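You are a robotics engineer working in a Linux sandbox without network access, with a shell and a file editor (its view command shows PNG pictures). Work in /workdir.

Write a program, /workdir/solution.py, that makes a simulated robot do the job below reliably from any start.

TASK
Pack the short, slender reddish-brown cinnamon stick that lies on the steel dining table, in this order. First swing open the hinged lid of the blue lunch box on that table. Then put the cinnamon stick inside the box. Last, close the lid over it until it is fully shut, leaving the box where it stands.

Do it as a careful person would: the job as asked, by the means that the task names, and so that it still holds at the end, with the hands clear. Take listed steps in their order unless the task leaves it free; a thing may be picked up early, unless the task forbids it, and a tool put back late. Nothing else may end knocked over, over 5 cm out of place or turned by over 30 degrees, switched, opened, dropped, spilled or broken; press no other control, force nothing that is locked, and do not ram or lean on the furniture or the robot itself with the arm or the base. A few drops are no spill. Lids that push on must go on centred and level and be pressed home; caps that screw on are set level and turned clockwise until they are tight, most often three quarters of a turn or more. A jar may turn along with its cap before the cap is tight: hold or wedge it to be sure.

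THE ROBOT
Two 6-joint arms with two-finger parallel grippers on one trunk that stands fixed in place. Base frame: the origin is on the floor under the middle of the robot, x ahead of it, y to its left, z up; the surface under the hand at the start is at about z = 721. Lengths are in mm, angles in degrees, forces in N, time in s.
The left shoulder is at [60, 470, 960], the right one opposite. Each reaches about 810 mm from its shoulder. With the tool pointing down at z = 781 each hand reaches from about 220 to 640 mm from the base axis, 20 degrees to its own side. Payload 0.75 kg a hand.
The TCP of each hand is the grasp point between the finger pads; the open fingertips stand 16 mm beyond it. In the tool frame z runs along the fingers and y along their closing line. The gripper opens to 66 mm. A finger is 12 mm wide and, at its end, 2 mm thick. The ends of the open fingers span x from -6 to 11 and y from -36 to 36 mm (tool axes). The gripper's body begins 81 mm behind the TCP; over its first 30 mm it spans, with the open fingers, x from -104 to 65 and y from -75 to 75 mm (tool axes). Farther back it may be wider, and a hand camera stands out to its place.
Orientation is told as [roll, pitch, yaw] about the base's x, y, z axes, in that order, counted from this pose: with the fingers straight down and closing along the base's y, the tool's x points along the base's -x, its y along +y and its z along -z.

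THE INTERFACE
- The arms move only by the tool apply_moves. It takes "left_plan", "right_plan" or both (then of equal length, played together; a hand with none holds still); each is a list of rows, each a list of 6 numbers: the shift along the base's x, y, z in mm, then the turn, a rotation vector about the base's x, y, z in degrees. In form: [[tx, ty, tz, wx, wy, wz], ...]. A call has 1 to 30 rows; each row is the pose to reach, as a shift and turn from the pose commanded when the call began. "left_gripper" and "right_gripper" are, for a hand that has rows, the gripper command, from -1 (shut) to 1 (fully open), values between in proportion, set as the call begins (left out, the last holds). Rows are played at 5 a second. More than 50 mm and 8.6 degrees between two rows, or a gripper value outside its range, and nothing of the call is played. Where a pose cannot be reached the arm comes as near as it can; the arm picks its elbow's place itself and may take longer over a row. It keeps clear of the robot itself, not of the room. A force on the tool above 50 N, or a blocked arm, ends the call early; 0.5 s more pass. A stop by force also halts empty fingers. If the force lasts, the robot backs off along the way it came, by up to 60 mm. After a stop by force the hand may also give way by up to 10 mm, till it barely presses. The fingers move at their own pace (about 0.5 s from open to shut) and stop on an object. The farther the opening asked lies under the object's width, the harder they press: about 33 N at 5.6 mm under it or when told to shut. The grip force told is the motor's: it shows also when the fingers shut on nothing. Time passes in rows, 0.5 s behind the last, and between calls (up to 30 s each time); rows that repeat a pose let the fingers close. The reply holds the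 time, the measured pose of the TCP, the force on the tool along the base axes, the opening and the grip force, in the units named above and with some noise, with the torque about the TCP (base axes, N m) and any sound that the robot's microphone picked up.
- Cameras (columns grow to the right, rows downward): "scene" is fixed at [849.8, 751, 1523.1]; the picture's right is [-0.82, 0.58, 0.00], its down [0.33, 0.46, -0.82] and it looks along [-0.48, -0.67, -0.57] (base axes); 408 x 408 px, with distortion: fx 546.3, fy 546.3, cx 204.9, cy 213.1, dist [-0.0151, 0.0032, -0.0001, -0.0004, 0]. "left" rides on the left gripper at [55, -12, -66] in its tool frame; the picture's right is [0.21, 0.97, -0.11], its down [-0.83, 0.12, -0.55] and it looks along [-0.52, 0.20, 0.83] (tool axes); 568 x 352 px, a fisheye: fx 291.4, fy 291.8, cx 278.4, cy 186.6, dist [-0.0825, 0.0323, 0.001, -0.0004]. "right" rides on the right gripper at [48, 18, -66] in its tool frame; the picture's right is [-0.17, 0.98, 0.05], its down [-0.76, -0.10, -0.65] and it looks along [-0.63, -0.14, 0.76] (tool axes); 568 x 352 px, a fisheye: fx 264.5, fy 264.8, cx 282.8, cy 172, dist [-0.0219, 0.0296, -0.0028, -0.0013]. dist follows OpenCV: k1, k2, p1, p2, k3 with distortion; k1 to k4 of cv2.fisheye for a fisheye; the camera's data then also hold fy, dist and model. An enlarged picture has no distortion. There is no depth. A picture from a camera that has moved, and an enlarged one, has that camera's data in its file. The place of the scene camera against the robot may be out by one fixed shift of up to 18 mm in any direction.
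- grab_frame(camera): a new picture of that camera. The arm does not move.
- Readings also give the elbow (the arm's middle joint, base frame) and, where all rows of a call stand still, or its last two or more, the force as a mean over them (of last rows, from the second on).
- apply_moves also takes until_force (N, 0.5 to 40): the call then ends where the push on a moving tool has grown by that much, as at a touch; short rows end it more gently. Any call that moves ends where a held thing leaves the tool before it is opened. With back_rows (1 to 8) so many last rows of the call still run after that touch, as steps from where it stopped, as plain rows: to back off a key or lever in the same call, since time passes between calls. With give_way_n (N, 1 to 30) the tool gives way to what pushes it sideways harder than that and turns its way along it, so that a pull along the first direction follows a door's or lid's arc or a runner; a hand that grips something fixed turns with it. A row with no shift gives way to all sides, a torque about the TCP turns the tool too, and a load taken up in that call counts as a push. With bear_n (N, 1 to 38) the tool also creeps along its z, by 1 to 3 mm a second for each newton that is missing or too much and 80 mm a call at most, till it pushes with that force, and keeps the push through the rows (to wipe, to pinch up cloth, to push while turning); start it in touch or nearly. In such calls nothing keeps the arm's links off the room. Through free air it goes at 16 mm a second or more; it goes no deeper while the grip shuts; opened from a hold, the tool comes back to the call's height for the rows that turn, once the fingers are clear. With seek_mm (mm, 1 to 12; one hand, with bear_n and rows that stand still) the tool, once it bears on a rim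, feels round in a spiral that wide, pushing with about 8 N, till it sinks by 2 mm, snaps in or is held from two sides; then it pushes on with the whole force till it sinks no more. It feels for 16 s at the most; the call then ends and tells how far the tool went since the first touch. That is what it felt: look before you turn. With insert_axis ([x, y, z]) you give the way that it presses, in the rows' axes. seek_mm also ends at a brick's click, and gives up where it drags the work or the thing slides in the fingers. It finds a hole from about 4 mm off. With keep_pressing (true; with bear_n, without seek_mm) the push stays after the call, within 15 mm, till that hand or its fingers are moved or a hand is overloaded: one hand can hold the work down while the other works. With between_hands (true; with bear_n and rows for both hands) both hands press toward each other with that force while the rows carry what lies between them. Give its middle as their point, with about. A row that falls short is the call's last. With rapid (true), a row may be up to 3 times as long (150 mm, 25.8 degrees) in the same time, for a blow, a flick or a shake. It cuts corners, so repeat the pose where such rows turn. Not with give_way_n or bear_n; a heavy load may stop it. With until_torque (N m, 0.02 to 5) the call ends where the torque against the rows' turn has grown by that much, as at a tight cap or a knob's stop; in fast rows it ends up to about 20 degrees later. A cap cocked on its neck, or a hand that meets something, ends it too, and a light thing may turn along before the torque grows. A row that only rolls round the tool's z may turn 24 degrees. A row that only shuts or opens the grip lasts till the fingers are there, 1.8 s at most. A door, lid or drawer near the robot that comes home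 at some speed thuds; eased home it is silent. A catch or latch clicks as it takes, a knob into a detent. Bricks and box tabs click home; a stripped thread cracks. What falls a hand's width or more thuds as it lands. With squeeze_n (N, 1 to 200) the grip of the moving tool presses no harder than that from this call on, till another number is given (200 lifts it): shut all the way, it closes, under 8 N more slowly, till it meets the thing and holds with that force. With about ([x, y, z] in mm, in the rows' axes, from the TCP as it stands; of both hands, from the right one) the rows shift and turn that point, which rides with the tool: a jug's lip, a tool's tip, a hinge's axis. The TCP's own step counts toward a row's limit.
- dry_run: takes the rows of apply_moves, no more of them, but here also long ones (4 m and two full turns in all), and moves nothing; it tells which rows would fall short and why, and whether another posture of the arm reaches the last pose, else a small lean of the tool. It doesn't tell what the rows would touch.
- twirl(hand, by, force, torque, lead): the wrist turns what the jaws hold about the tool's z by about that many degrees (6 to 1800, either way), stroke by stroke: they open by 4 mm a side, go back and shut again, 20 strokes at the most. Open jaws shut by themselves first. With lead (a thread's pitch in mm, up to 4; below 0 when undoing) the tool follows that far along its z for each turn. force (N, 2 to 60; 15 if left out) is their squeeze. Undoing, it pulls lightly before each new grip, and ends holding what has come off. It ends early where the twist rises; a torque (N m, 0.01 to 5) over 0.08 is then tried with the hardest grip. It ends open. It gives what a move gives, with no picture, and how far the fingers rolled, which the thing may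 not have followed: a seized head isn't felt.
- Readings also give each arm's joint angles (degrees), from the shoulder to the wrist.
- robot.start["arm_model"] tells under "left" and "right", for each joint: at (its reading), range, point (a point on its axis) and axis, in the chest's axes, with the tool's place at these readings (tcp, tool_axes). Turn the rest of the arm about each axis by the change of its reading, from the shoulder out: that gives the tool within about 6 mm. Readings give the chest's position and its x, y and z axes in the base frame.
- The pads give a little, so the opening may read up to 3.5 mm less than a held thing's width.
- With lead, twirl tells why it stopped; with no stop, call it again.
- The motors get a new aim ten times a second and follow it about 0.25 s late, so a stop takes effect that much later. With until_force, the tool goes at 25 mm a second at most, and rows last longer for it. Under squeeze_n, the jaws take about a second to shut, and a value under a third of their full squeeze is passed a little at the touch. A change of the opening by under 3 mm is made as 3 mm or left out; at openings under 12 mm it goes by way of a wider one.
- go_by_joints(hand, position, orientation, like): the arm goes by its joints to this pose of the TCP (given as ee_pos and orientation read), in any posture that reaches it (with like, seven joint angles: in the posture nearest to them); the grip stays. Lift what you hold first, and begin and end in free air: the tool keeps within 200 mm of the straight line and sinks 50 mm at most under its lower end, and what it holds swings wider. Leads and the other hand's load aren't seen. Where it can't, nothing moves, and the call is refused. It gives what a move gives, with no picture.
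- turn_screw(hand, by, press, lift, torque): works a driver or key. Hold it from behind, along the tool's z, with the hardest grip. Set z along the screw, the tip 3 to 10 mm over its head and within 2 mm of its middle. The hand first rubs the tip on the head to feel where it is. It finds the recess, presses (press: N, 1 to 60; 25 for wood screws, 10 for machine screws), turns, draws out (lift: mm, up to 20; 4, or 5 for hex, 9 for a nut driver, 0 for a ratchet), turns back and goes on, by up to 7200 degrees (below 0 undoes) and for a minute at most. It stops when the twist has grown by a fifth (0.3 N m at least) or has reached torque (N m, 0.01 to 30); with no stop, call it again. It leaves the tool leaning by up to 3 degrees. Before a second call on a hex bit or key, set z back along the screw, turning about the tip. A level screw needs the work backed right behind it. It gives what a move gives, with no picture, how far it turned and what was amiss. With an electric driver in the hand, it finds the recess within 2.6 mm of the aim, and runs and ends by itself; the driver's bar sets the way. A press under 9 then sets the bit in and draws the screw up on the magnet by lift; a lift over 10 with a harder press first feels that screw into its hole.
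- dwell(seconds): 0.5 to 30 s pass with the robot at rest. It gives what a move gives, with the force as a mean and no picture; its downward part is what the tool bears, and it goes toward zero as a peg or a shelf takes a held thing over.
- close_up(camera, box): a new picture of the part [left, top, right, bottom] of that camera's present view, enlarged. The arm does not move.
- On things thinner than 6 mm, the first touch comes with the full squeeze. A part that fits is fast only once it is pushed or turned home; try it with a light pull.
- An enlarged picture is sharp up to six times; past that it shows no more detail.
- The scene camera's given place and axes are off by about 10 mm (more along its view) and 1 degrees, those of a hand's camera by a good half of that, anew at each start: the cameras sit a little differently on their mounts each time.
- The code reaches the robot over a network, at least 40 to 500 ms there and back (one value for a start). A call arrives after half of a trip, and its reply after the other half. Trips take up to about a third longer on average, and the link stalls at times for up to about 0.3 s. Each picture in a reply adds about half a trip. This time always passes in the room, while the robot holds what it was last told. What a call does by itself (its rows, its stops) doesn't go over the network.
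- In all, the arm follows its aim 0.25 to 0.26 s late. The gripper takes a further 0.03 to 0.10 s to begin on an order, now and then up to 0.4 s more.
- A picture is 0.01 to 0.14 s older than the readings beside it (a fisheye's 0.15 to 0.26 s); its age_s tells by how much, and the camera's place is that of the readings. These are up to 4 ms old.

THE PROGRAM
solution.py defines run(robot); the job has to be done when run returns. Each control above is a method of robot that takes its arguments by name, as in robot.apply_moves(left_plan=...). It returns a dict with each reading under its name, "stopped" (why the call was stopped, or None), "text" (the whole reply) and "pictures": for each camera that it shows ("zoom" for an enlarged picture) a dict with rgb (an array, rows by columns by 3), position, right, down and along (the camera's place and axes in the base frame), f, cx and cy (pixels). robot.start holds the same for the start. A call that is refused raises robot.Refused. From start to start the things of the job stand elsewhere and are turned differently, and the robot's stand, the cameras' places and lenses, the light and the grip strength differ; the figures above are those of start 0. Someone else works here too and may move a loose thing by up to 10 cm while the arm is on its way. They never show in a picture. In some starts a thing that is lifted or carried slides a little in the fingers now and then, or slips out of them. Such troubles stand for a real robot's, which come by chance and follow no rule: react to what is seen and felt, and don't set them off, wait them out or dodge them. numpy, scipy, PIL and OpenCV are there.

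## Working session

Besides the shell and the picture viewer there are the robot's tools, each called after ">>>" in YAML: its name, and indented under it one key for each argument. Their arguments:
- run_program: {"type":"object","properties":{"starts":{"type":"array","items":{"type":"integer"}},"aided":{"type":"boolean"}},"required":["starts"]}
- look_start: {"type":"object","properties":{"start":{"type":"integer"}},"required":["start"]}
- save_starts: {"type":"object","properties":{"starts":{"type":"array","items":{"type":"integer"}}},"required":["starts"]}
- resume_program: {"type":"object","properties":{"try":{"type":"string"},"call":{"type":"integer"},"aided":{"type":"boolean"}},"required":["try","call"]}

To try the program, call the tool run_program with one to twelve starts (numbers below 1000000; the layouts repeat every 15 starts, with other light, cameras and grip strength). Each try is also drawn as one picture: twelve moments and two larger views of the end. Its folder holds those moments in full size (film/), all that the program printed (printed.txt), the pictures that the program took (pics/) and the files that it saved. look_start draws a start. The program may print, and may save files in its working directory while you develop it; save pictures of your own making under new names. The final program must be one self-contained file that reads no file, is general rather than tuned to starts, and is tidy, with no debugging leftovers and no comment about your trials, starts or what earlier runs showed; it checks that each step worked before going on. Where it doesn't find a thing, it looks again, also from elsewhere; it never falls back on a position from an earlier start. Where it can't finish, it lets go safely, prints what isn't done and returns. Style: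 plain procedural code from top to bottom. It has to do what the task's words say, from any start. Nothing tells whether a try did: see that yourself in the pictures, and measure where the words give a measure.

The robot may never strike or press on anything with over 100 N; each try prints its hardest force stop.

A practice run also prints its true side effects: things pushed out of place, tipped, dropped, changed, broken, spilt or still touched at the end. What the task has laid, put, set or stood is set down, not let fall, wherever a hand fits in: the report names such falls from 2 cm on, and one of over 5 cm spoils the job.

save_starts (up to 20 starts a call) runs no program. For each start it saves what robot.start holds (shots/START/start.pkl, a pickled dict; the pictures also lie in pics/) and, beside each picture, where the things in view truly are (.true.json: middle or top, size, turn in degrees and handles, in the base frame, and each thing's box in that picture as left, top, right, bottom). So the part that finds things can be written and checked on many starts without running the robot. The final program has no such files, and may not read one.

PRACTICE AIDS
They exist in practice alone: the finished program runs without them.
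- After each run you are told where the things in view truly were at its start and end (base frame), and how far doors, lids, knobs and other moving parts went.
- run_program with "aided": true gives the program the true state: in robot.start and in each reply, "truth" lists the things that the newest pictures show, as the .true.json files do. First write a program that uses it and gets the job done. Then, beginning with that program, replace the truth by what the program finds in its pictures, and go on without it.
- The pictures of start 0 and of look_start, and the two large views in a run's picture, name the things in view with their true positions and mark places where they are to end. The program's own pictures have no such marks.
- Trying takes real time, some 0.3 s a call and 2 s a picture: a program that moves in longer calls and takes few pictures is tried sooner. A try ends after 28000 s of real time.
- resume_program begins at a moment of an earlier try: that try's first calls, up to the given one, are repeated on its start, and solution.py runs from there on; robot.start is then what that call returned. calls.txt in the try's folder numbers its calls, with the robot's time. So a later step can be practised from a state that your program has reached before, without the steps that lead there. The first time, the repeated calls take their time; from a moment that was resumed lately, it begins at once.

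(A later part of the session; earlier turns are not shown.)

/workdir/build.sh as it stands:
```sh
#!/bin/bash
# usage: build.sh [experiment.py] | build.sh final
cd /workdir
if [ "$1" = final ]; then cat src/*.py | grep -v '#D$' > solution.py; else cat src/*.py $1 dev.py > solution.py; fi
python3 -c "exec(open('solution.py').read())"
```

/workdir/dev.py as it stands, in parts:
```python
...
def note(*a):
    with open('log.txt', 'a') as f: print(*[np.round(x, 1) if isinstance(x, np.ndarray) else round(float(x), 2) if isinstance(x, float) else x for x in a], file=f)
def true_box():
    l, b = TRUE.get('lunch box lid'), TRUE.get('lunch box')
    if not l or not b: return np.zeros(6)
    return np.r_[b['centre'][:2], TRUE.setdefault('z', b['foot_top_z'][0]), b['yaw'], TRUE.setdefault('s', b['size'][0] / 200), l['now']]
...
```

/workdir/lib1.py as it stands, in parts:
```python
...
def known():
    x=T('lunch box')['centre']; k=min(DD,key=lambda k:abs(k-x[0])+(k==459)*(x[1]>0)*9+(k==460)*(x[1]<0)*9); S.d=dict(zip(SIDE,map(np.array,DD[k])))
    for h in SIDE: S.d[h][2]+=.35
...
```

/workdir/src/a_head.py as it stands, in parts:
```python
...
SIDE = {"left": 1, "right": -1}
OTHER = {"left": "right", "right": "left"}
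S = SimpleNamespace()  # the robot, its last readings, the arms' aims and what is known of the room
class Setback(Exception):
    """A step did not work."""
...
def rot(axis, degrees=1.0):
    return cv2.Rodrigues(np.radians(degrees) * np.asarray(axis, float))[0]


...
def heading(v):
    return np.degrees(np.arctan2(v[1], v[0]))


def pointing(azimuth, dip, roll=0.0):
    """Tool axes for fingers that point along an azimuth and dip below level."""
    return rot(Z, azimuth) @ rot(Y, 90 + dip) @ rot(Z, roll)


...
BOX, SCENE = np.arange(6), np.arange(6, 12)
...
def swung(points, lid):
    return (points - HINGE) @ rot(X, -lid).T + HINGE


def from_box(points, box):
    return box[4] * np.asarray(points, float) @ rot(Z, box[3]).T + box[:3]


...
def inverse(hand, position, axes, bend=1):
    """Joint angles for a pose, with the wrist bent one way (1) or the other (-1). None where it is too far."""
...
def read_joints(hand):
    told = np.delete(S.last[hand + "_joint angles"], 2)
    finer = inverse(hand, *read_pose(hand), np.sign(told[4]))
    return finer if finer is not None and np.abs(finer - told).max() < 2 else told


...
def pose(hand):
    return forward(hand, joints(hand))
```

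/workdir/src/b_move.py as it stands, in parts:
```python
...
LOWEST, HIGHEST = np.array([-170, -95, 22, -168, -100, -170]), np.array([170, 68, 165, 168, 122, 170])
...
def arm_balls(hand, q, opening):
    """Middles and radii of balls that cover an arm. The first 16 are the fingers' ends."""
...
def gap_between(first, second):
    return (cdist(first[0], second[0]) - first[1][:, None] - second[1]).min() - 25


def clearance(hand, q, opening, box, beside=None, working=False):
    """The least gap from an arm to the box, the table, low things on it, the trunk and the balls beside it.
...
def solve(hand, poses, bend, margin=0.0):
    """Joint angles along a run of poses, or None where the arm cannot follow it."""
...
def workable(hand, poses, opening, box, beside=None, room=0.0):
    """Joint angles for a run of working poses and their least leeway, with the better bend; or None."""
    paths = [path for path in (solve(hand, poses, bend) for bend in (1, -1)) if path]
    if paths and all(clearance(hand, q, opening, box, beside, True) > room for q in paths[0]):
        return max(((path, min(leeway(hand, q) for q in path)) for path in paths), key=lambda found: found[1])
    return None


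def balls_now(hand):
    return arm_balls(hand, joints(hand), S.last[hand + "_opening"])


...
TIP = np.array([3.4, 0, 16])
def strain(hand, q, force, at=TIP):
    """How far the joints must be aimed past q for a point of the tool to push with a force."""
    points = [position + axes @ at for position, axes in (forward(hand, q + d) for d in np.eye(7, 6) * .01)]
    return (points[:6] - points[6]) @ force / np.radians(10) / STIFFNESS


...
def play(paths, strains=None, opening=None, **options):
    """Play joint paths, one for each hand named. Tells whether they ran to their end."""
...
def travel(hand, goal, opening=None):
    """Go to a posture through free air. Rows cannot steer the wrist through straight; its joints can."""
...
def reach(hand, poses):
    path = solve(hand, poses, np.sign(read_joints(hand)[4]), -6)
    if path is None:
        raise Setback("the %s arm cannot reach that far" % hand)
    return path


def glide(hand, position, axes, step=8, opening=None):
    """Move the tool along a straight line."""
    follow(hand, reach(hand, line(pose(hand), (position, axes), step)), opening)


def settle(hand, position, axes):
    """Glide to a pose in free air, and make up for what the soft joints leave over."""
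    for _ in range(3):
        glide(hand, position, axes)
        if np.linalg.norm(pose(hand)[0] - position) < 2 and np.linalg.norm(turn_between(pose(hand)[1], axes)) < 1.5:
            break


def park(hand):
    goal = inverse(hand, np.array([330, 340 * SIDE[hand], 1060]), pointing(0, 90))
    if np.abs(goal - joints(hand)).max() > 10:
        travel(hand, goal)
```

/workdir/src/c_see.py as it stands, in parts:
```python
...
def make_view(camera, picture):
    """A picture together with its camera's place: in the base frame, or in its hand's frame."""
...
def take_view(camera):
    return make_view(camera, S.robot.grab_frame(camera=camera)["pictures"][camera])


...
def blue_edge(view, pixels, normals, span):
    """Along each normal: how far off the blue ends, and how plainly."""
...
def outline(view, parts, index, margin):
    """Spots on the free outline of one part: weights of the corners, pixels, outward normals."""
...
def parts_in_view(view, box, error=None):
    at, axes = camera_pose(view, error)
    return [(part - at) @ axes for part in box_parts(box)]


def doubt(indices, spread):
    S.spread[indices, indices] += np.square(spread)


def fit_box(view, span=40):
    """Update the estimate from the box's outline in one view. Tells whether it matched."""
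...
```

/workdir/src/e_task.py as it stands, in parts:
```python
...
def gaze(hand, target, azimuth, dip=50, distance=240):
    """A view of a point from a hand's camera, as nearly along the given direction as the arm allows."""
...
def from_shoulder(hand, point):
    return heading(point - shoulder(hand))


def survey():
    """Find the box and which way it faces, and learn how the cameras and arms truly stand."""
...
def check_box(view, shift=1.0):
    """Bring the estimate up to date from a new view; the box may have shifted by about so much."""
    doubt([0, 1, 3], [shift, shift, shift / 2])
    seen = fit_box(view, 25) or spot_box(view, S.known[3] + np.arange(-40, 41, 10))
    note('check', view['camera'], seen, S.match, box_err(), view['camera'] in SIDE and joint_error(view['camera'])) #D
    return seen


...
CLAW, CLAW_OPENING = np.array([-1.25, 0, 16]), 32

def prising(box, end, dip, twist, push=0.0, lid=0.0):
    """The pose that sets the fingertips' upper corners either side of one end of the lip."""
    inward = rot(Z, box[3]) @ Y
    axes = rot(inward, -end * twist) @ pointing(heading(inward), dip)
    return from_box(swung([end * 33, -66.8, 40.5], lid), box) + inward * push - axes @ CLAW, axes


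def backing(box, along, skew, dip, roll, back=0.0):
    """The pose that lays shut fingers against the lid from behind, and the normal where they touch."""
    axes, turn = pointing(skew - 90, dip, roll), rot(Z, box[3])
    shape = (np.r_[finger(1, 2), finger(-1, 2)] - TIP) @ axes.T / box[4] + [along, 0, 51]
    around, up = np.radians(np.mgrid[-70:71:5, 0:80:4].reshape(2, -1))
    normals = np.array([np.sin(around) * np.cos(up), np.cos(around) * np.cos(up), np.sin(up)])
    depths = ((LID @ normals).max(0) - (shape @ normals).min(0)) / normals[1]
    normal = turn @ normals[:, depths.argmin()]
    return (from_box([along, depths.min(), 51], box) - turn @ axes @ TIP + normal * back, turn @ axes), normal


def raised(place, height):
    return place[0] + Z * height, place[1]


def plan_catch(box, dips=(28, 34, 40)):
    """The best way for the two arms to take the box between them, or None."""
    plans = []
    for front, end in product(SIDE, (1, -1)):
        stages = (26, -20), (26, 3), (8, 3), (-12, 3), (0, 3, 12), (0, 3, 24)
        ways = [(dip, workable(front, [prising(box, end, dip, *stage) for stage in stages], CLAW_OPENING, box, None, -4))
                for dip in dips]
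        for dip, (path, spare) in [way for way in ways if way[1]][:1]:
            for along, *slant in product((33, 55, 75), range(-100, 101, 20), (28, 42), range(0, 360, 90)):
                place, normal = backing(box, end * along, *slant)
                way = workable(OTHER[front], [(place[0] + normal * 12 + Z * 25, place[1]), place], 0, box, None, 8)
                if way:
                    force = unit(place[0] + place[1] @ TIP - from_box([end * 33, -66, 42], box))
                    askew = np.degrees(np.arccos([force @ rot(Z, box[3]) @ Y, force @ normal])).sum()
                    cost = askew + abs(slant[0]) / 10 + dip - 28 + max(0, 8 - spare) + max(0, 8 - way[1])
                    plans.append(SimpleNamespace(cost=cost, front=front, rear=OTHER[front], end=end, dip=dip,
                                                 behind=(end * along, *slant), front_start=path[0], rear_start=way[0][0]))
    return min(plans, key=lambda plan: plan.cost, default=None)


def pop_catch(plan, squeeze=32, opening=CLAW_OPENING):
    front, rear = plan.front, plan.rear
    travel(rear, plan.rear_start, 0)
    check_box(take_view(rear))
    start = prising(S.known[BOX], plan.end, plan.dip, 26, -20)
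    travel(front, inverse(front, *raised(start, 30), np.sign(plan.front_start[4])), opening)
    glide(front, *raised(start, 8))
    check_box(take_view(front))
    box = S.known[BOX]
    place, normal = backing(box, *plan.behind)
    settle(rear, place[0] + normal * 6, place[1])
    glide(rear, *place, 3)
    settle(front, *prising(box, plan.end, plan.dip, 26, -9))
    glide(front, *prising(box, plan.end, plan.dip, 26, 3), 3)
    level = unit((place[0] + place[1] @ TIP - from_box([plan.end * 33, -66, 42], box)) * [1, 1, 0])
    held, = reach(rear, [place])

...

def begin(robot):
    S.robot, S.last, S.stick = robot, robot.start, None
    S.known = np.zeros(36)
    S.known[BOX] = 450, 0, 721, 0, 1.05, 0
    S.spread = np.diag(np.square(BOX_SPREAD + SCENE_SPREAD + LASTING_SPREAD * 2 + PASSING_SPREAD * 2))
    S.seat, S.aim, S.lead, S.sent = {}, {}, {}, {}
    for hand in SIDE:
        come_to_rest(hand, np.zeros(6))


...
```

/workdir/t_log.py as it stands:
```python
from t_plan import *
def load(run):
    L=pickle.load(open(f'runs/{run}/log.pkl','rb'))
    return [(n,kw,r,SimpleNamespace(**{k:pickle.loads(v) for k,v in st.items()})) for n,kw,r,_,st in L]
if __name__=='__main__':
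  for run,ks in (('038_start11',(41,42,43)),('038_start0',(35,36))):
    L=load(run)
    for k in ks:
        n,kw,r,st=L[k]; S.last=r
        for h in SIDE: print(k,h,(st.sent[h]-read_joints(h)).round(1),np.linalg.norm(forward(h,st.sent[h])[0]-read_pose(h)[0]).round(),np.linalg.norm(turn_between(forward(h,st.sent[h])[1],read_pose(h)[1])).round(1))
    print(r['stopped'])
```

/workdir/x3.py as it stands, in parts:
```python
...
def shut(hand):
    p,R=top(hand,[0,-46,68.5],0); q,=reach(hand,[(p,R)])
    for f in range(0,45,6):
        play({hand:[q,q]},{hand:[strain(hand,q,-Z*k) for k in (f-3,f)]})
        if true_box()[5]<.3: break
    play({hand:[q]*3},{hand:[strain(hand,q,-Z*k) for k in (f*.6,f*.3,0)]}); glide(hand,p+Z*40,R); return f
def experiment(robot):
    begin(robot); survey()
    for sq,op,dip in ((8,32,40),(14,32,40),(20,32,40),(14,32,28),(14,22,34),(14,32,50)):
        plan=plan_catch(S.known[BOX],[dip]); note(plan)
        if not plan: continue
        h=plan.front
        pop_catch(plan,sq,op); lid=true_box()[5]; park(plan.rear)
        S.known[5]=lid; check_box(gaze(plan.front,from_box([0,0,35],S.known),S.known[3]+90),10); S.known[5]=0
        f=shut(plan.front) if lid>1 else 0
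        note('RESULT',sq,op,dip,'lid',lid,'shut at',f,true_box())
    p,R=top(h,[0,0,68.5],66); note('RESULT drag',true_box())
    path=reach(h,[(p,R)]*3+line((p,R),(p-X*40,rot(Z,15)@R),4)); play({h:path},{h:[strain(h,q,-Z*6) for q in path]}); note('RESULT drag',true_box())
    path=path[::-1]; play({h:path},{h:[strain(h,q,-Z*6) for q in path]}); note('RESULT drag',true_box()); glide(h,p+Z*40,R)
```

>>> run_program:
  starts: [11,15]
  aided: true

```text
start 11: the program ran to its end; ended at 233 s after 138 calls; force stops 0; side effects: none; picture: runs/040_start11/film.png
truly, at the start (base frame, mm): lunch box lid middle [499.0, -25.0, 785.0], turned to -0.0 degrees (shut 0.0, open 105.0); cinnamon quill middle [331.0, 141.0, 725.0], turned 64.0 degrees; chopstick middle [478.0, 206.0, 722.0], turned -5.0 degrees; chopstick middle [474.0, 241.0, 722.0], turned 3.0 degrees; used rice bowl middle [433.0, 347.0, 746.0], turned -72.0 degrees; lunch box middle [499.0, -23.0, 740.0], turned 0.0 degrees; table drawer middle [408.0, 102.0, 622.0], slid to 0.0 (shut 0.0, open 255.0)
truly, at the end (base frame, mm): lunch box lid middle [502.0, 23.0, 785.0], turned to -0.0 degrees (shut 0.0, open 105.0); cinnamon quill middle [331.0, 141.0, 725.0], turned 64.0 degrees; lunch box middle [503.0, 26.0, 740.0], turned -7.0 degrees; chopstick middle [478.0, 206.0, 722.0], turned -5.0 degrees; used rice bowl middle [433.0, 347.0, 746.0], turned -72.0 degrees; chopstick middle [474.0, 241.0, 722.0], turned 3.0 degrees
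truly, parts that move: lunch box lid turns from 0 (shut) to 105 (open) degrees: -0 at the start, -0 to -0 on the way, -0 at the end; table drawer slides from 0 (shut) to 255 (open) mm: 0 at the start, 0 to 0 on the way, 0 at the end

start 15: the program ran to its end; ended at 178 s after 102 calls; force stops 0; side effects: none; picture: runs/040_start15/film.png
truly, at the start (base frame, mm): lunch box lid middle [460.0, 25.0, 785.0], turned to -0.0 degrees (shut 0.0, open 105.0); cinnamon quill middle [290.0, 5.0, 728.0], turned 71.0 degrees; lunch box middle [460.0, 28.0, 742.0], turned -6.0 degrees; chopstick middle [371.0, 296.0, 724.0], turned 1.0 degrees; chopstick middle [370.0, 310.0, 724.0], turned 1.0 degrees; used rice bowl middle [301.0, 395.0, 748.0], turned -101.0 degrees; table drawer middle [357.0, 76.0, 624.0], slid to 0.0 (shut 0.0, open 255.0)
truly, at the end (base frame, mm): lunch box lid middle [469.0, 71.0, 785.0], turned to -0.0 degrees (shut 0.0, open 105.0); cinnamon quill middle [290.0, 5.0, 728.0], turned 71.0 degrees; lunch box top [469.0, 74.0, 725.0], turned -11.0 degrees; lunch box middle [469.0, 74.0, 742.0], turned -11.0 degrees; used rice bowl middle [301.0, 395.0, 748.0], turned -101.0 degrees; chopstick middle [370.0, 310.0, 724.0], turned 1.0 degrees; chopstick middle [371.0, 296.0, 724.0], turned 1.0 degrees
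truly, parts that move: lunch box lid turns from 0 (shut) to 105 (open) degrees: -0 at the start, -0 to -0 on the way, -0 at the end; table drawer slides from 0 (shut) to 255 (open) mm: 0 at the start, 0 to 0 on the way, 0 at the end
```

```bash
cd /workdir && for k in 11 15; do echo == $k; grep -E '^(RESULT|cpu|Setb|<run)' runs/040_start$k/log.txt; done
```

```text
== 11
RESULT (40, 0, 6, 0, 0) lid -0.0 shut at 0 [499.  -8. 719.  -3.   1.  -0.]
RESULT (50, 0, 6, 0, 0) lid -0.0 shut at 0 [500.   5. 719.  -4.   1.  -0.]
RESULT (40, 0, 4, 10, 4) lid -0.0 shut at 0 [500.  10. 719.  -6.   1.  -0.]
RESULT (50, 0, 4, 10, 4) lid -0.0 shut at 0 [500.  14. 719.  -6.   1.  -0.]
RESULT (60, 0, 4, 10, 4) lid -0.0 shut at 0 [502.  22. 719.  -7.   1.  -0.]
RESULT (50, 0, 4, 20, 8) lid -0.0 shut at 0 [503.  26. 719.  -7.   1.  -0.]
cpu 6.38
== 15
RESULT (40, 0, 6, 0, 0) lid -0.0 shut at 0 [461.  44. 721.  -9.   1.  -0.]
RESULT (50, 0, 6, 0, 0) lid -0.0 shut at 0 [464.  57. 721. -10.   1.  -0.]
RESULT (40, 0, 4, 10, 4) lid -0.0 shut at 0 [465.  64. 721. -11.   1.  -0.]
RESULT (60, 0, 4, 10, 4) lid -0.0 shut at 0 [469.  74. 721. -11.   1.  -0.]
cpu 5.57
```

```bash
cd /workdir && cp src/e_task.py e_task_rearwall.py && python3 - <<'EOF'
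s=open('src/e_task.py').read()
a=s.index('def prising('); b=s.index('def begin(')
s=s[:a]+'''def raised(place, height):
    return place[0] + Z * height, place[1]


def prising(box, end, dip, twist, push=0.0, lid=0.0):
    """The pose that sets the fingertips' upper corners either side of one end of the lip."""
    inward = rot(Z, box[3]) @ Y
    axes = rot(Z, end * S.skew) @ rot(inward, -end * twist) @ pointing(heading(inward), dip)
    return from_box(swung([end * 33, -66.8, 40.5], lid), box) + inward * push - axes @ CLAW, axes


def plan_touch(hand, box, spot, beside=None):
    """Tool axes, and a posture above it, for setting the shut fingers down on a spot of the lid. Or None."""
    point = from_box(spot, box)
    for dip, turn, roll in product((70, 55, 42, 30), (0, 25, -25, 50, -50, 75, -75), (0, 180)):
        axes = pointing(from_shoulder(hand, point) + turn, dip, roll)
        place = point - axes @ TIP, axes
        path = solve(hand, [raised(place, 45), place], 1, 3)
        if path and all(clearance(hand, q, 0, box, beside, True) > 8 for q in path):
            return SimpleNamespace(axes=axes, start=path[0], dip=dip)
    return None


def plan_catch(box, dips=(28, 34, 40)):
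    """The best way for one arm to hold the box down and the other to prise, or None."""
    plans = []
    for front, end, dip in product(SIDE, (1, -1), dips):
        stages = (24, -20), (24, 3), (8, 3), (-12, 3), (0, 3, 12), (0, 3, 24)
        way = workable(front, [prising(box, end, dip, *stage) for stage in stages], CLAW_OPENING, box, None, -4)
        if way:
            balls = [np.concatenate(part) for part in zip(*(arm_balls(front, q, CLAW_OPENING) for q in way[0][:4]))]
            hold = plan_touch(OTHER[front], box, [end * 33, 50, 68], balls)
            if hold:
                plans.append(SimpleNamespace(cost=abs(dip - 40) + max(0, 12 - way[1]) - hold.dip / 10, front=front, rear=OTHER[front],
                                             end=end, dip=dip, bend=np.sign(way[0][0][4]), hold=hold))
    return min(plans, key=lambda plan: plan.cost, default=None)


def pop_catch(plan, squeeze=32, opening=CLAW_OPENING):
    front, rear = plan.front, plan.rear
    travel(rear, plan.hold.start, 0)
    check_box(take_view(rear))
    start = prising(S.known[BOX], plan.end, plan.dip, 24, -20)
    travel(front, inverse(front, *raised(start, 30), plan.bend), opening)
    glide(front, *raised(start, 8))
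    check_box(take_view(front))
    box = S.known[BOX]
    place = from_box([plan.end * 33, 50, 68], box) - plan.hold.axes @ TIP, plan.hold.axes
    settle(rear, *raised(place, 12))
    glide(rear, *raised(place, 2), 3)
    settle(front, *prising(box, plan.end, plan.dip, 24, -9))
    glide(front, *prising(box, plan.end, plan.dip, 24, -2), 3)
    inward = rot(Z, box[3]) @ Y
    held, = reach(rear, [place])

    def bear(twists, forces, lid=0):
        path = reach(front, [prising(box, plan.end, plan.dip, twist, 1, lid) for twist in twists])
        if not play({front: path}, {front: [strain(front, q, inward * force, CLAW) for q, force in zip(path, forces)]}):
            raise Setback("a hand was stopped at the catch")

    def hold(forces):
        play({rear: [held] * len(forces)}, {rear: [strain(rear, held, (-Z - .4 * inward) * force) for force in forces]})

    hold(np.linspace(2, squeeze + 3, 5))
    try:
        bear([24] * 4, np.linspace(2, 6, 4))
        bear(np.linspace(23, 18, 5), np.linspace(6, squeeze, 5))
        for twist in range(15, -19, -3):
            bear([twist + 1.5, twist], [squeeze] * 2)
            if true_box()[5] > 2: break #D
        bear([twist] * 6, np.linspace(squeeze, 0, 6), 2)
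    except Setback: #D
        note('RESULT stopped') #D
    S.twist = twist #D
    hold(np.linspace(squeeze, 0, 4))
    glide(rear, *raised(place, 45))
    glide(front, *prising(box, plan.end, plan.dip, twist, -20, 2))
    glide(front, *raised(pose(front), 40))


'''+s[b:]
open('src/e_task.py','w').write(s)
s=open('x3.py').read()
s=s[:s.index('def experiment')]+'''
def experiment(robot):
    begin(robot); survey()
    for sq,op,dip,S.skew in ((8,32,40,0),(8,32,40,4),(14,32,40,4),(14,32,50,4),(14,32,34,4),(14,24,40,4),(14,32,40,8)):
        plan=plan_catch(S.known[BOX],[dip]); note(plan)
        if not plan: continue
        pop_catch(plan,sq,op); lid=true_box()[5]; park(plan.rear)
        S.known[5]=lid; check_box(gaze(plan.front,from_box([0,0,35],S.known),S.known[3]+90),10); S.known[5]=0
        f=shut(plan.front) if lid>1 else 0
        note('RESULT',sq,op,dip,S.skew,'Bdip',plan.hold.dip,'lid',lid,'tw',S.twist,'shut at',f,true_box()[[0,1,3]])
'''
open('x5.py','w').write(s)
EOF
./build.sh x5.py
```

```text
(no output)
```

>>> run_program:
  starts: [11,15,4,13]
  aided: true

```text
start 11: the program ran to its end; ended at 497 s after 276 calls; force stops 3, the hardest at 54 N; side effects: none; picture: runs/041_start11/film.png
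truly, at the start (base frame, mm): lunch box lid middle [499.0, -25.0, 785.0], turned to -0.0 degrees (shut 0.0, open 105.0); cinnamon quill middle [331.0, 141.0, 725.0], turned 64.0 degrees; chopstick middle [478.0, 206.0, 722.0], turned -5.0 degrees; chopstick middle [474.0, 241.0, 722.0], turned 3.0 degrees; used rice bowl middle [433.0, 347.0, 746.0], turned -72.0 degrees; lunch box middle [499.0, -23.0, 740.0], turned 0.0 degrees; table drawer middle [408.0, 102.0, 622.0], slid to 0.0 (shut 0.0, open 255.0)
truly, at the end (base frame, mm): lunch box lid middle [524.0, 14.0, 785.0], turned to -0.0 degrees (shut 0.0, open 105.0); cinnamon quill middle [331.0, 141.0, 725.0], turned 64.0 degrees; lunch box middle [525.0, 17.0, 740.0], turned -17.0 degrees; chopstick middle [478.0, 206.0, 722.0], turned -5.0 degrees; chopstick middle [474.0, 241.0, 722.0], turned 3.0 degrees; used rice bowl middle [433.0, 347.0, 746.0], turned -72.0 degrees
truly, parts that move: lunch box lid turns from 0 (shut) to 105 (open) degrees: -0 at the start, -0 to 2.8 on the way, -0 at the end; table drawer slides from 0 (shut) to 255 (open) mm: 0 at the start, 0 to 0 on the way, 0 at the end
     ~~~~~~~~~~~~~~~~~~~^^^^^^^^^^^
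  File "solution.py", line 885, in call
    r = getattr(self.r, name)(**kw); self.n += 1; self.see(name, kw, r)
           ~~~~~~~~~~~~^^
Refused: row 1 steps farther than a row can; nothing moved

start 15: the program ran to its end; ended at 129 s after 63 calls; force stops 1, the hardest at 50 N; side effects: none; picture: runs/041_start15/film.png
truly, at the start (base frame, mm): lunch box lid middle [460.0, 25.0, 785.0], turned to -0.0 degrees (shut 0.0, open 105.0); cinnamon quill middle [290.0, 5.0, 728.0], turned 71.0 degrees; lunch box middle [460.0, 28.0, 742.0], turned -6.0 degrees; chopstick middle [371.0, 296.0, 724.0], turned 1.0 degrees; chopstick middle [370.0, 310.0, 724.0], turned 1.0 degrees; used rice bowl middle [301.0, 395.0, 748.0], turned -101.0 degrees; table drawer middle [357.0, 76.0, 624.0], slid to 0.0 (shut 0.0, open 255.0)
truly, at the end (base frame, mm): lunch box lid middle [466.0, 32.0, 785.0], turned to -0.0 degrees (shut 0.0, open 105.0); cinnamon quill middle [290.0, 5.0, 728.0], turned 71.0 degrees; lunch box middle [466.0, 35.0, 742.0], turned -6.0 degrees
truly, parts that move: lunch box lid turns from 0 (shut) to 105 (open) degrees: -0 at the start, -0 to 2.6 on the way, -0 at the end; table drawer slides from 0 (shut) to 255 (open) mm: 0 at the start, 0 to 0 on the way, 0 at the end
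, in travel
    follow(hand, leg, opening)
    ~~~~~~^^^^^^^^^^^^^^^^^^^^
  File "solution.py", line 324, in follow
    raise Setback("the %s arm was stopped: %s" % (hand, S.last["stopped"]))
<run_path>.Setback: the right arm was stopped: stopped in row 5 (right hand): the force on the tool passed its limit at 50 N (the readings are from after the stop); the commanded pose is now the measured one

start 4: the program ran to its end; ended at 51 s after 21 calls; force stops 0; side effects: none; picture: runs/041_start4/film.png
truly, at the start (base frame, mm): lunch box lid middle [552.0, -23.0, 784.0], turned to -0.0 degrees (shut 0.0, open 105.0); cinnamon quill middle [343.0, 143.0, 723.0], turned 128.0 degrees; lunch box middle [555.0, -23.0, 739.0], turned -93.0 degrees; chopstick middle [400.0, 277.0, 720.0], turned -4.0 degrees; chopstick middle [401.0, 291.0, 720.0], turned -4.0 degrees; table drawer middle [368.0, 102.0, 620.0], slid to 0.0 (shut 0.0, open 255.0)
truly, at the end (base frame, mm): lunch box lid middle [552.0, -23.0, 784.0], turned to -0.0 degrees (shut 0.0, open 105.0); cinnamon quill middle [343.0, 143.0, 723.0], turned 128.0 degrees; used rice bowl middle [408.0, 376.0, 744.0], turned -94.0 degrees; chopstick middle [401.0, 291.0, 720.0], turned -4.0 degrees; chopstick middle [400.0, 277.0, 720.0], turned -4.0 degrees
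truly, parts that move: lunch box lid turns from 0 (shut) to 105 (open) degrees: -0 at the start, -0 to -0 on the way, -0 at the end; table drawer slides from 0 (shut) to 255 (open) mm: 0 at the start, 0 to 0 on the way, 0 at the end

start 13: the program ran to its end; ended at 135 s after 64 calls; force stops 0; side effects: none; picture: runs/041_start13/film.png
truly, at the start (base frame, mm): lunch box lid middle [490.0, -139.0, 782.0], turned to -0.0 degrees (shut 0.0, open 105.0); cinnamon quill middle [294.0, -134.0, 726.0], turned -149.0 degrees; chopstick middle [432.0, 9.0, 723.0], turned -5.0 degrees; chopstick middle [433.0, 23.0, 723.0], turned -5.0 degrees; used rice bowl middle [489.0, 130.0, 747.0], turned -87.0 degrees; lunch box middle [493.0, -138.0, 740.0], turned -69.0 degrees; table drawer middle [417.0, 55.0, 623.0], slid to 0.0 (shut 0.0, open 255.0)
truly, at the end (base frame, mm): lunch box lid middle [497.0, -135.0, 782.0], turned to -0.0 degrees (shut 0.0, open 105.0); cinnamon quill middle [294.0, -134.0, 726.0], turned -149.0 degrees; lunch box middle [499.0, -134.0, 740.0], turned -70.0 degrees; chopstick middle [432.0, 9.0, 723.0], turned -5.0 degrees; chopstick middle [433.0, 23.0, 723.0], turned -5.0 degrees; used rice bowl middle [489.0, 130.0, 747.0], turned -87.0 degrees
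truly, parts that move: lunch box lid turns from 0 (shut) to 105 (open) degrees: -0 at the start, -0 to -0 on the way, -0 at the end; table drawer slides from 0 (shut) to 255 (open) mm: 0 at the start, 0 to 0 on the way, 0 at the end
```

```bash
cd /workdir && for k in 11 15 4 13; do echo == $k; grep -E '^(RESULT|Setb|<run|[A-Za-z]*Error)' runs/041_start$k/log.txt; done
```

```text
== 11
RESULT 8 32 40 0 Bdip 70 lid -0.0 tw -18 shut at 0 [499. -18.  -4.]
RESULT 8 32 40 4 Bdip 70 lid -0.0 tw -18 shut at 0 [496. -13.  -8.]
RESULT stopped
RESULT 14 32 40 4 Bdip 70 lid 2.6 tw -6 shut at 24 [497. -11.  -9.]
RESULT 14 32 50 4 Bdip 70 lid 2.6 tw -9 shut at 18 [502.  -8.  -9.]
RESULT stopped
RESULT 14 32 34 4 Bdip 70 lid 2.6 tw -6 shut at 24 [510.  -8. -12.]
RESULT 14 24 40 4 Bdip 70 lid 2.6 tw -6 shut at 24 [513.  -6. -14.]
== 15
RESULT 8 32 40 0 Bdip 70 lid 2.6 tw -3 shut at 18 [466.  35.  -6.]
<run_path>.Setback: the right arm was stopped: stopped in row 5 (right hand): the force on the tool passed its limit at 50 N (the readings are from after the stop); the commanded pose is now the measured one
== 4
== 13
RESULT 8 32 40 0 Bdip 30 lid -0.0 tw -18 shut at 0 [ 499. -134.  -70.]
```

```bash
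cd /workdir && f(){ sed 's/pop_catch\///; s/  */ /g; s/(the readings.*one//; s/the force on the tool passed its limit//' | cut -c1-210; }; grep -B7 -A3 'stopped in' runs/041_start11/log.txt | head -11 | f; echo; grep -B3  'stopped in' runs/041_start11/log.txt | tail -4 | f; echo; grep -B3 'stopped in' runs/041_start15/log.txt | head -4| f; echo; sed -n '/^namespace/,/^RESULT/p' runs/041_start13/log.txt | sed -n '5,36p' | f
```

```text
#100 bear r [461 -87 769] e [ 4.1 -0.5 -0.4] q [ 28 48 91 82 46 -104] d5 0.71 F [ 16 -8 -10] 32.2 T [499. -11. -10. -0.] 0
#101 bear r [461 -86 769] e [ 4. -0.4 -1.1] q [ 29 47 92 84 44 -108] d5 0.42 F [16 -9 -9] 32.2 T [499. -11. -10. -0.] 0
#102 bear r [460 -86 768] e [ 3.3 -0.1 -1.8] q [ 29 46 94 86 42 -112] d5 0.66 F [ 14 -10 -11] 32.2 T [498. -11. -10. -0.] 0
#103 bear r [459 -86 767] e [ 3.3 0.1 -2.8] q [ 30 45 95 88 40 -116] d5 1.17 F [ 16 -7 -12] 32.2 T [498. -10. -10. -0.] 0
#104 bear r [459 -86 767] e [ 3.2 0. -2.6] q [ 31 45 97 91 37 -119] d5 2.51 F [ 15 -7 -12] 32.5 T [498. -10. -10. 0.1] 0
#105 bear r [458 -86 768] e [ 3. -0.1 -2. ] q [ 31 44 98 95 36 -124] d5 3.64 F [ 13 -9 -11] 32.5 T [498. -10. -10. 0.2] 0
#106 bear r [458 -86 769] e [ 4. -0.1 -1.3] q [ 32 43 99 99 34 -129] d5 3.6 F [ 12 -11 -8] 32.9 T [499. -10. -10. 0.8] 0
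#107 bear r [458 -86 771] e [ 3.6 -0.2 0.8] q [ 32 43 100 101 33 -134] d5 5.09 F [-7 -4 4] 31.8 stopped in row 2 (left hand):  at 52 N  T [500. -9. -9. 2.6] 0
RESULT stopped
#108 hold l [492 50 824] e [20.6 4.9 19.3] q [45 45 69 -2 43 0] d5 -0.82 F [-2 1 -6] 0.0 T [499. -10. -9. 2.6] 0
#109 glide l [498 43 888] e [27.3 -2.2 37.8] q [45 41 64 -1 50 0] d5 -0.92 F [ 1 0 -8] 0.0 T [499. -10. -9. 2.6] 0

#257 glide l [560 38 812] e [ 2. -1.9 2.8] q [42 63 35 -1 60 1] d5 -0.24 F [-18 15 15] 0.0 T [524. -12. -14. -0.] 0
#258 settle/glide r [524 -99 771] e [-1.3 -0.9 -0.6] q [ 28 47 92 -75 -28 21] d5 -0.14 F [-12 -8 7] 32.2 T [524. -12. -14. -0.] 0
#259 glide r [529 -95 769] e [ 2. -3. -2.1] q [ 28 48 90 -76 -27 24] d5 1.29 F [-14 -11 8] 31.8 T [526. -11. -14. -0.] 0
#260 hold l [561 39 813] e [ 3.2 -0.2 6.3] q [42 63 36 -2 60 1] d5 0.1 F [-17 16 0] 0.0 stopped in row 5 (left hand):  at 50 N  T [526. -11. -14. -0.] 0

 [-0.34202014, 0. , -0.93969262]]), start=array([45.28532221, 31.66173375, 87.12994588, 0. , 41.20832037, 0. ]), dip=70))
#61 travel l [438 94 841] e [ -1.3 7.1 -10.4] q [44 32 89 4 40 -1] d5 -1.17 F [-10 10 2] 0.0 T [466. 35. -6. -0.] 0
check left True 0.96 [ 5.2 -0.3 2.5 -0. -0.7 0. ] [ 1. 0.3 -0.6 -3.4 -0.1 -0.9]
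#63 travel r [462 -13 855] e [ 14.1 40. -27.1] q [47 51 50 6 68 58] d5 144.42 F [5 7 0] 32.0 stopped in row 5 (right hand):  at 50 N  T [466. 35. -6. -0.] 0

#24 travel l [524 -72 839] e [-0.2 -0.4 -0.3] q [ 41 59 55 74 29 -88] d5 -0.28 F [-15 14 8] 0.0 T [ 493. -138. -69. -0.] 0
check left True 0.92 [ 2.9 7. -3. -0.1 -0.7 0.1] [ 0.5 0.2 0.5 -3.3 0.7 1.6]
#26 travel r [ 432 -163 954] e [-1.8 1.5 -5.4] q [ 38 4 118 7 13 26] d5 0.39 F [2 0 7] 31.9 T [ 493. -138. -69. -0.] 0
#27 travel r [ 433 -134 926] e [ 1. 28.9 -28.8] q [ 42 11 124 8 -13 28] d5 1.57 F [3 0 7] 31.9 T [ 493. -138. -69. -0.] 0
#28 travel r [ 392 -142 796] e [-3. -2.3 1.7] q [ 47 29 130 12 -32 25] d5 -0.92 F [2 1 5] 31.9 T [ 493. -138. -69. -0.] 0
#29 glide r [ 396 -138 773] e [1.2 1.1 0.8] q [ 46 34 128 10 -34 27] d5 -0.2 F [-7 -5 10] 31.9 T [ 493. -138. -69. -0.] 0
check right True 0.89 [ 3.6 7.8 -1.6 -0.5 -0.6 -0.2] [ 0.7 0.6 -0.4 -0.2 -1.6 -1.3]
#31 settle/glide l [529 -71 805] e [ 1.3 1.1 -1.4] q [ 41 64 52 79 29 -93] d5 -0.69 F [-15 13 9] 0.0 T [ 493. -138. -69. -0.] 0
#32 settle/glide l [529 -73 809] e [ 1.1 -1.1 2. ] q [ 41 64 51 77 29 -92] d5 0.68 F [-7 6 1] 0.0 T [ 493. -138. -69. -0.] 0
#33 settle/glide l [525 -71 802] e [-2.7 0.7 -4.5] q [ 41 64 53 80 29 -93] d5 -1.16 F [ 17 -14 -9] 0.0 T [ 493. -138. -69. -0.] 0
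#34 glide l [530 -71 802] e [2.2 0.3 5.3] q [ 41 65 51 78 28 -93] d5 1.13 F [-16 12 9] 0.0 T [ 493. -138. -69. -0.] 0
#35 settle/glide r [ 406 -136 764] e [ 0.4 -1.8 -1.6] q [ 46 36 126 11 -34 27] d5 -0.1 F [-9 -8 7] 31.9 T [ 493. -138. -69. -0.] 0
#36 settle/glide r [ 407 -132 766] e [1.4 1.9 0.2] q [ 46 36 125 10 -34 27] d5 0.03 F [-5 -4 -3] 31.9 T [ 493. -138. -69. -0.] 0
#37 settle/glide r [ 406 -135 765] e [-0. -0.6 -0.7] q [ 46 36 126 10 -34 28] d5 0.33 F [ 8 7 -9] 31.9 T [ 493. -138. -69. -0.] 0
#38 glide r [ 410 -133 763] e [-2.2 -1.2 -3.1] q [ 45 36 124 9 -33 28] d5 0.23 F [-7 -8 7] 31.9 T [ 493. -138. -69. -0.] 0
#39 hold l [516 -82 801] e [-11.7 -9.9 6.4] q [ 42 65 52 83 29 -96] d5 -1.93 F [ 12 -11 15] 0.0 T [ 493. -138. -69. -0.] 0
#40 bear r [ 415 -130 763] e [-0.4 0.2 -2.7] q [ 45 36 123 10 -32 27] d5 -0.65 F [-11 -6 0] 32.1 T [ 495. -136. -70. -0.] 0
#41 bear r [ 418 -130 764] e [ 2.7 0.1 -2.6] q [ 47 36 122 21 -29 15] d5 -0.43 F [ -9 -6 -14] 32.1 T [ 497. -135. -70. -0.] 0
#42 bear r [ 418 -130 763] e [ 2.8 -0.9 -3.2] q [ 48 36 121 25 -29 9] d5 0.33 F [ -7 -3 -14] 31.9 T [ 498. -135. -70. -0.] 0
#43 bear r [ 418 -131 764] e [ 3.1 -1.6 -2.2] q [ 49 36 121 32 -28 2] d5 0.13 F [ -5 -4 -14] 32.1 T [ 498. -135. -70. -0.] 0
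#44 bear r [ 418 -131 764] e [ 3.3 -2.5 -2.6] q [ 50 36 120 38 -28 -5] d5 0.36 F [ -6 -4 -13] 31.9 T [ 499. -136. -70. -0.] 0
#45 bear r [ 418 -131 765] e [ 3.4 -3.2 -2. ] q [ 51 36 119 44 -28 -13] d5 -0.31 F [-6 -5 0] 32.1 T [ 499. -136. -70. -0.] 0
#46 bear r [ 418 -131 766] e [ 4.2 -3.4 -0.3] q [ 52 36 119 50 -28 -20] d5 0.15 F [ -8 -11 3] 31.9 T [ 499. -135. -70. -0.] 1
#47 bear r [ 419 -130 767] e [ 4.6 -3.3 0.1] q [ 52 36 118 55 -29 -26] d5 0.22 F [-10 -12 6] 32.1 T [ 499. -135. -70. -0.] 2
#48 bear r [ 418 -131 767] e [ 4.3 -4. 0. ] q [ 53 36 117 59 -30 -32] d5 0.78 F [ -8 -11 4] 31.9 T [ 500. -135. -70. -0.] 2
#49 bear r [ 418 -131 766] e [ 4.3 -4.6 -0.3] q [ 54 37 116 64 -31 -38] d5 0.78 F [ -8 -12 3] 31.9 T [ 500. -135. -70. -0.] 2
#50 bear r [ 418 -131 766] e [ 4.5 -4.9 -1. ] q [ 55 37 115 69 -33 -44] d5 0.44 F [ -9 -13 4] 31.9 T [ 500. -135. -70. -0.] 2
#51 bear r [ 417 -131 766] e [ 4.1 -5.4 -0.9] q [ 56 38 114 73 -34 -50] d5 -0.13 F [ -9 -13 3] 31.9 T [ 500. -135. -70. -0.] 2
#52 bear r [ 417 -130 765] e [ 4. -5.5 -0.9] q [ 57 39 113 76 -36 -54] d5 0.32 F [ -8 -15 3] 31.9 T [ 500. -135. -70. -0.] 2
#53 bear r [ 417 -130 766] e [ 4.3 -5.7 -0.6] q [ 58 39 112 79 -38 -59] d5 -0.27 F [ -7 -14 3] 31.7 T [ 500. -135. -70. -0.] 3
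#54 bear r [ 413 -129 764] e [ 0. -4.2 -6.6] q [ 58 39 112 80 -38 -59] d5 -0.01 F [ 6 3 -8] 31.9 T [ 498. -135. -71. -0.] 1
#55 hold l [525 -74 802] e [-2.4 -2. 6.9] q [ 41 65 52 81 29 -95] d5 -0.64 F [-8 8 10] 0.0 T [ 499. -135. -70. -0.] 0
```

View /workdir/runs/041_start15/film.png

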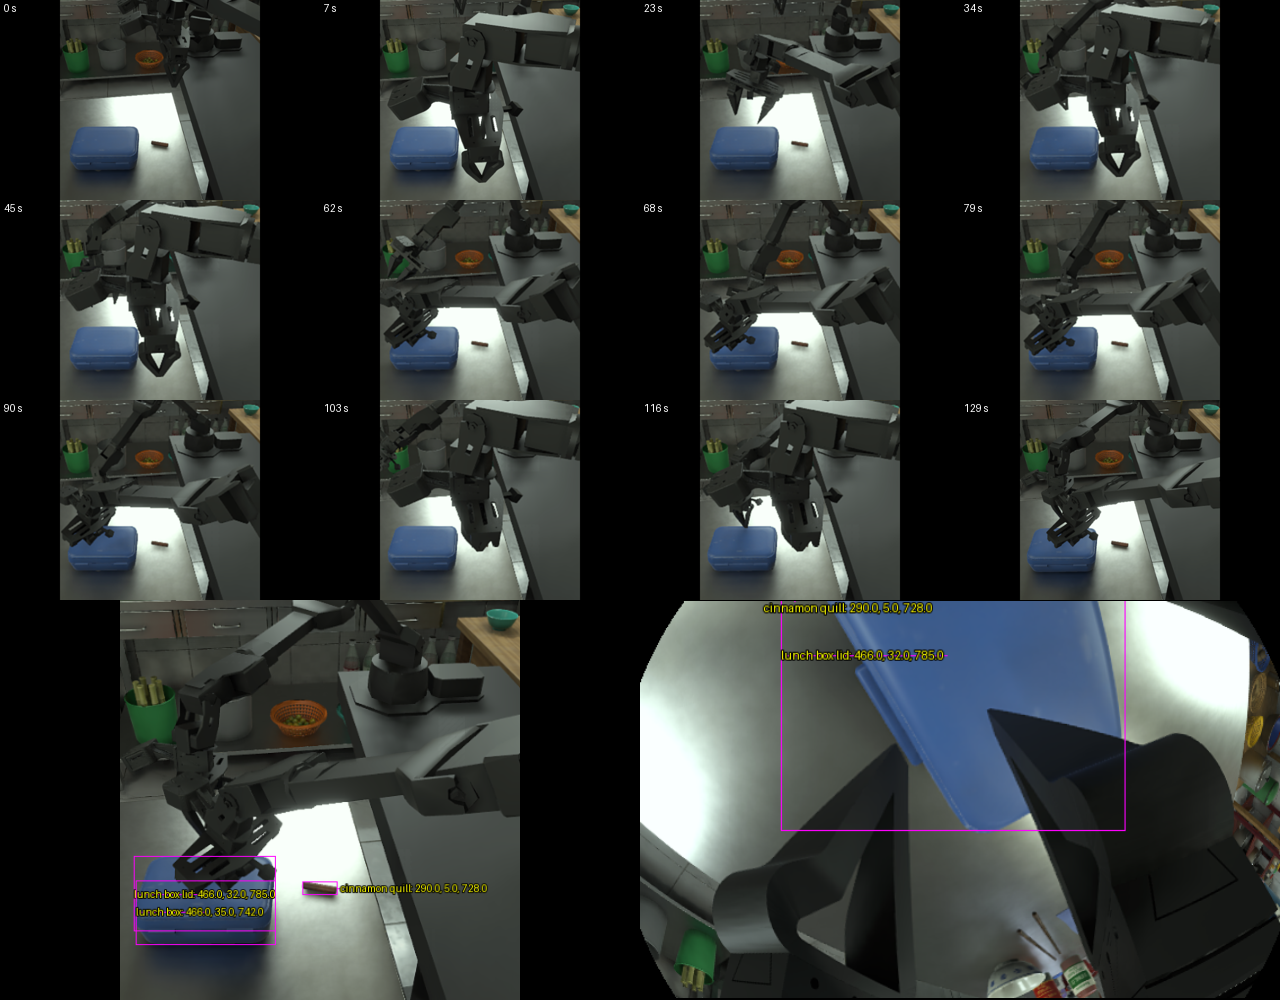

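```bash
cd /workdir && cat > t_n.py <<'EOF'
from t_log import *
import t_plan as tp
Lg=load('041_start15')
for k in (61,63):
    S.last=Lg[k][2]; S.known=Lg[k][3].known; print(k,gap_between(balls_now('left'),balls_now('right')),read_joints('right').round())
S.known=np.zeros(36); S.skew=0
src=open('e_task_rearwall.py').read(); exec(src[src.index('def backing'):src.index('def raised')])
def Bwall(h,box,end):
    for along,*sl in product((33,55),range(-100,101,20),(28,42),(0,90,270)):
        pl,n=backing(box,end*along,*sl)
        if n[2]<.5 and workable(h,[pl],0,box,None,8): return True
def Btop(h,box,end):
    return any(solve(h,[(lambda R,p:(p-R@TIP,R))(pointing(from_shoulder(h,box[:3]),dip),from_box([end*al,50,68],box))],1) for al in (33,55) for dip in (30,35,42,55))
def ok(box,B):
    for h,end,dip in product(SIDE,(1,-1),(34,40,50)):
        if workable(h,[prising(box,end,dip,*s) for s in ((26,-15),(26,3),(8,3),(-12,3))],32,box,None,-4) and B(OTHER[h],box,end): return h,end,dip
N=sorted(product(range(-90,91,15),range(-90,91,15),(-20,-10,0,10,20)),key=lambda d:np.hypot(d[0],d[1])+1.5*abs(d[2]))
for q2 in (40,52):
  tp.LOWEST[2]=q2
  for k,(box,S.stick) in enumerate(L):
    out=[]
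    for B in (Bwall,Btop):
        for d in N:
            r=ok(box+[d[0],d[1],0,d[2],0,0],B)
            if r: out+=[d,r]; break
    if any(out[0]) or any(out[2]): print(q2,k,*out)
EOF
python3 t_n.py
```

```text
Traceback (most recent call last):
  File "/workdir/t_n.py", line 1, in <module>
    from t_log import *
  File "/workdir/t_log.py", line 1, in <module>
    from t_plan import *
  File "/workdir/t_plan.py", line 2, in <module>
    exec(''.join(l for f in sorted(glob.glob('src/*.py')) for l in open(f) if not l.endswith('#D\n')))
    ~~~~^^^^^^^^^^^^^^^^^^^^^^^^^^^^^^^^^^^^^^^^^^^^^^^^^^^^^^^^^^^^^^^^^^^^^^^^^^^^^^^^^^^^^^^^^^^^^^
  File "<string>", line 812
    hold(np.linspace(squeeze, 0, 4))
    ^^^^
SyntaxError: expected 'except' or 'finally' block
```

```bash
cd /workdir && cat > t_plan.py <<'EOF'
import pickle,time,sys,glob
exec(''.join(open(f).read() for f in sorted(glob.glob('src/*.py'))))
def note(*a): pass
def box_err(): return 0
S.known=np.zeros(36); L=pickle.load(open('lay.pkl','rb')); L[12][0][[2,4]]=710,1.1
np.set_printoptions(linewidth=200,suppress=True)
EOF
time python3 t_n.py
```

```text
61 -13.09796398307726 [46. 53. 50.  7. 67. 58.]
63 -12.811680595293792 [47. 51. 50.  6. 68. 58.]
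40 4 (0, 0, -10) ('left', 1, 34) (0, 0, 0) ('left', -1, 34)
40 6 (45, 0, 0) ('left', 1, 50) (45, 0, 0) ('left', 1, 50)
40 7 (0, -60, 10) ('right', 1, 34) (0, -60, 10) ('right', 1, 34)
40 9 (-15, 0, 10) ('left', 1, 34) (0, 0, 20) ('left', -1, 34)
40 14 (0, 0, 10) ('left', 1, 34) (0, 0, 10) ('left', 1, 34)
52 4 (0, 0, -10) ('left', 1, 34) (-15, 0, 0) ('left', -1, 34)
52 6 (45, 0, 0) ('left', 1, 50) (45, 0, 0) ('left', 1, 50)
52 7 (-15, -60, 10) ('right', 1, 34) (-15, -60, 10) ('right', 1, 34)
52 9 (-15, 0, 10) ('left', 1, 34) (0, 0, 20) ('left', -1, 34)
52 14 (0, 0, 10) ('left', 1, 34) (0, 0, 10) ('left', 1, 34)
real	1m24.482s
user	1m22.448s
sys	0m0.212s
```

```bash
cd /workdir && cat >> t_log.py <<'EOF'
def views(run):
    Lg=load(run); lid=0; T={}
    for k,(n,kw,r,st) in enumerate(Lg):
        if 'left_ee_pos' in r: last=r
        for t in r.get('truth',[]):
            if 'tilt' in t or 'pivot' in t: T[t['name']]=t
        if n in ('grab_frame','close_up'):
            for a,b in vars(st).items(): setattr(S,a,b)
            S.last=last
            yield k,make_view(kw['camera'],list(r['pictures'].values())[0]),T
def overlay(v):
    I=v['rgb'].copy(); parts=parts_in_view(v,S.known[BOX])
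    for k in range(5):
        _,px,nr=outline(v,parts,k,5)
        if not len(px): continue
        o,sc=blue_edge(v,px,nr,3)
        for u,a,s in zip(px,o,sc): cv2.circle(I,tuple(np.int32(u.round())),1,(0,255,0) if abs(a)<1.5 and s>.8 else (255,0,0),-1)
    return I
def sheet(ims,name,cols=3,scale=1):
    H=max(i.shape[0] for i in ims); W=max(i.shape[1] for i in ims); rows=-(-len(ims)//cols); M=np.zeros((rows*H,cols*W,3),np.uint8)
    for k,i in enumerate(ims): M[k//cols*H:k//cols*H+i.shape[0],k%cols*W:k%cols*W+i.shape[1]]=i
    cv2.imwrite('pics/'+name,cv2.resize(M,None,fx=scale,fy=scale,interpolation=cv2.INTER_AREA)[...,::-1])
EOF
cat > t_lid.py <<'EOF'
from t_log import *
ims=[]
for run in ('039_start11','039_start0','039_start15','039_start26','041_start11','040_start15'):
    out={}
    for k,v,T in views(run):
        if k<21: continue
        S.known[5]=1.3; doubt([0,1,3,5],[5,5,3,3]); ok=fit_box(v,25)
        out.setdefault((round(v['opening'],-1),T['lunch box lid']['now']>1),[]).append((round(float(S.known[5]),1),round(float(S.match),1)))
        if run in('039_start11','039_start15') and k<62: ims.append(overlay(v))
    print(run)
    for k in sorted(out): print('  ',k,*out[k])
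sheet(ims,'a.png',3,.8)
EOF
python3 t_lid.py
```

```text
Traceback (most recent call last):
  File "/workdir/t_lid.py", line 7, in <module>
    S.known[5]=1.3; doubt([0,1,3,5],[5,5,3,3]); ok=fit_box(v,25)
                                                   ~~~~~~~^^^^^^
  File "<string>", line 596, in fit_box
  File "<string>", line 573, in parts_in_view
  File "<string>", line 451, in camera_pose
  File "<string>", line 440, in mount
KeyError: 'right'
```

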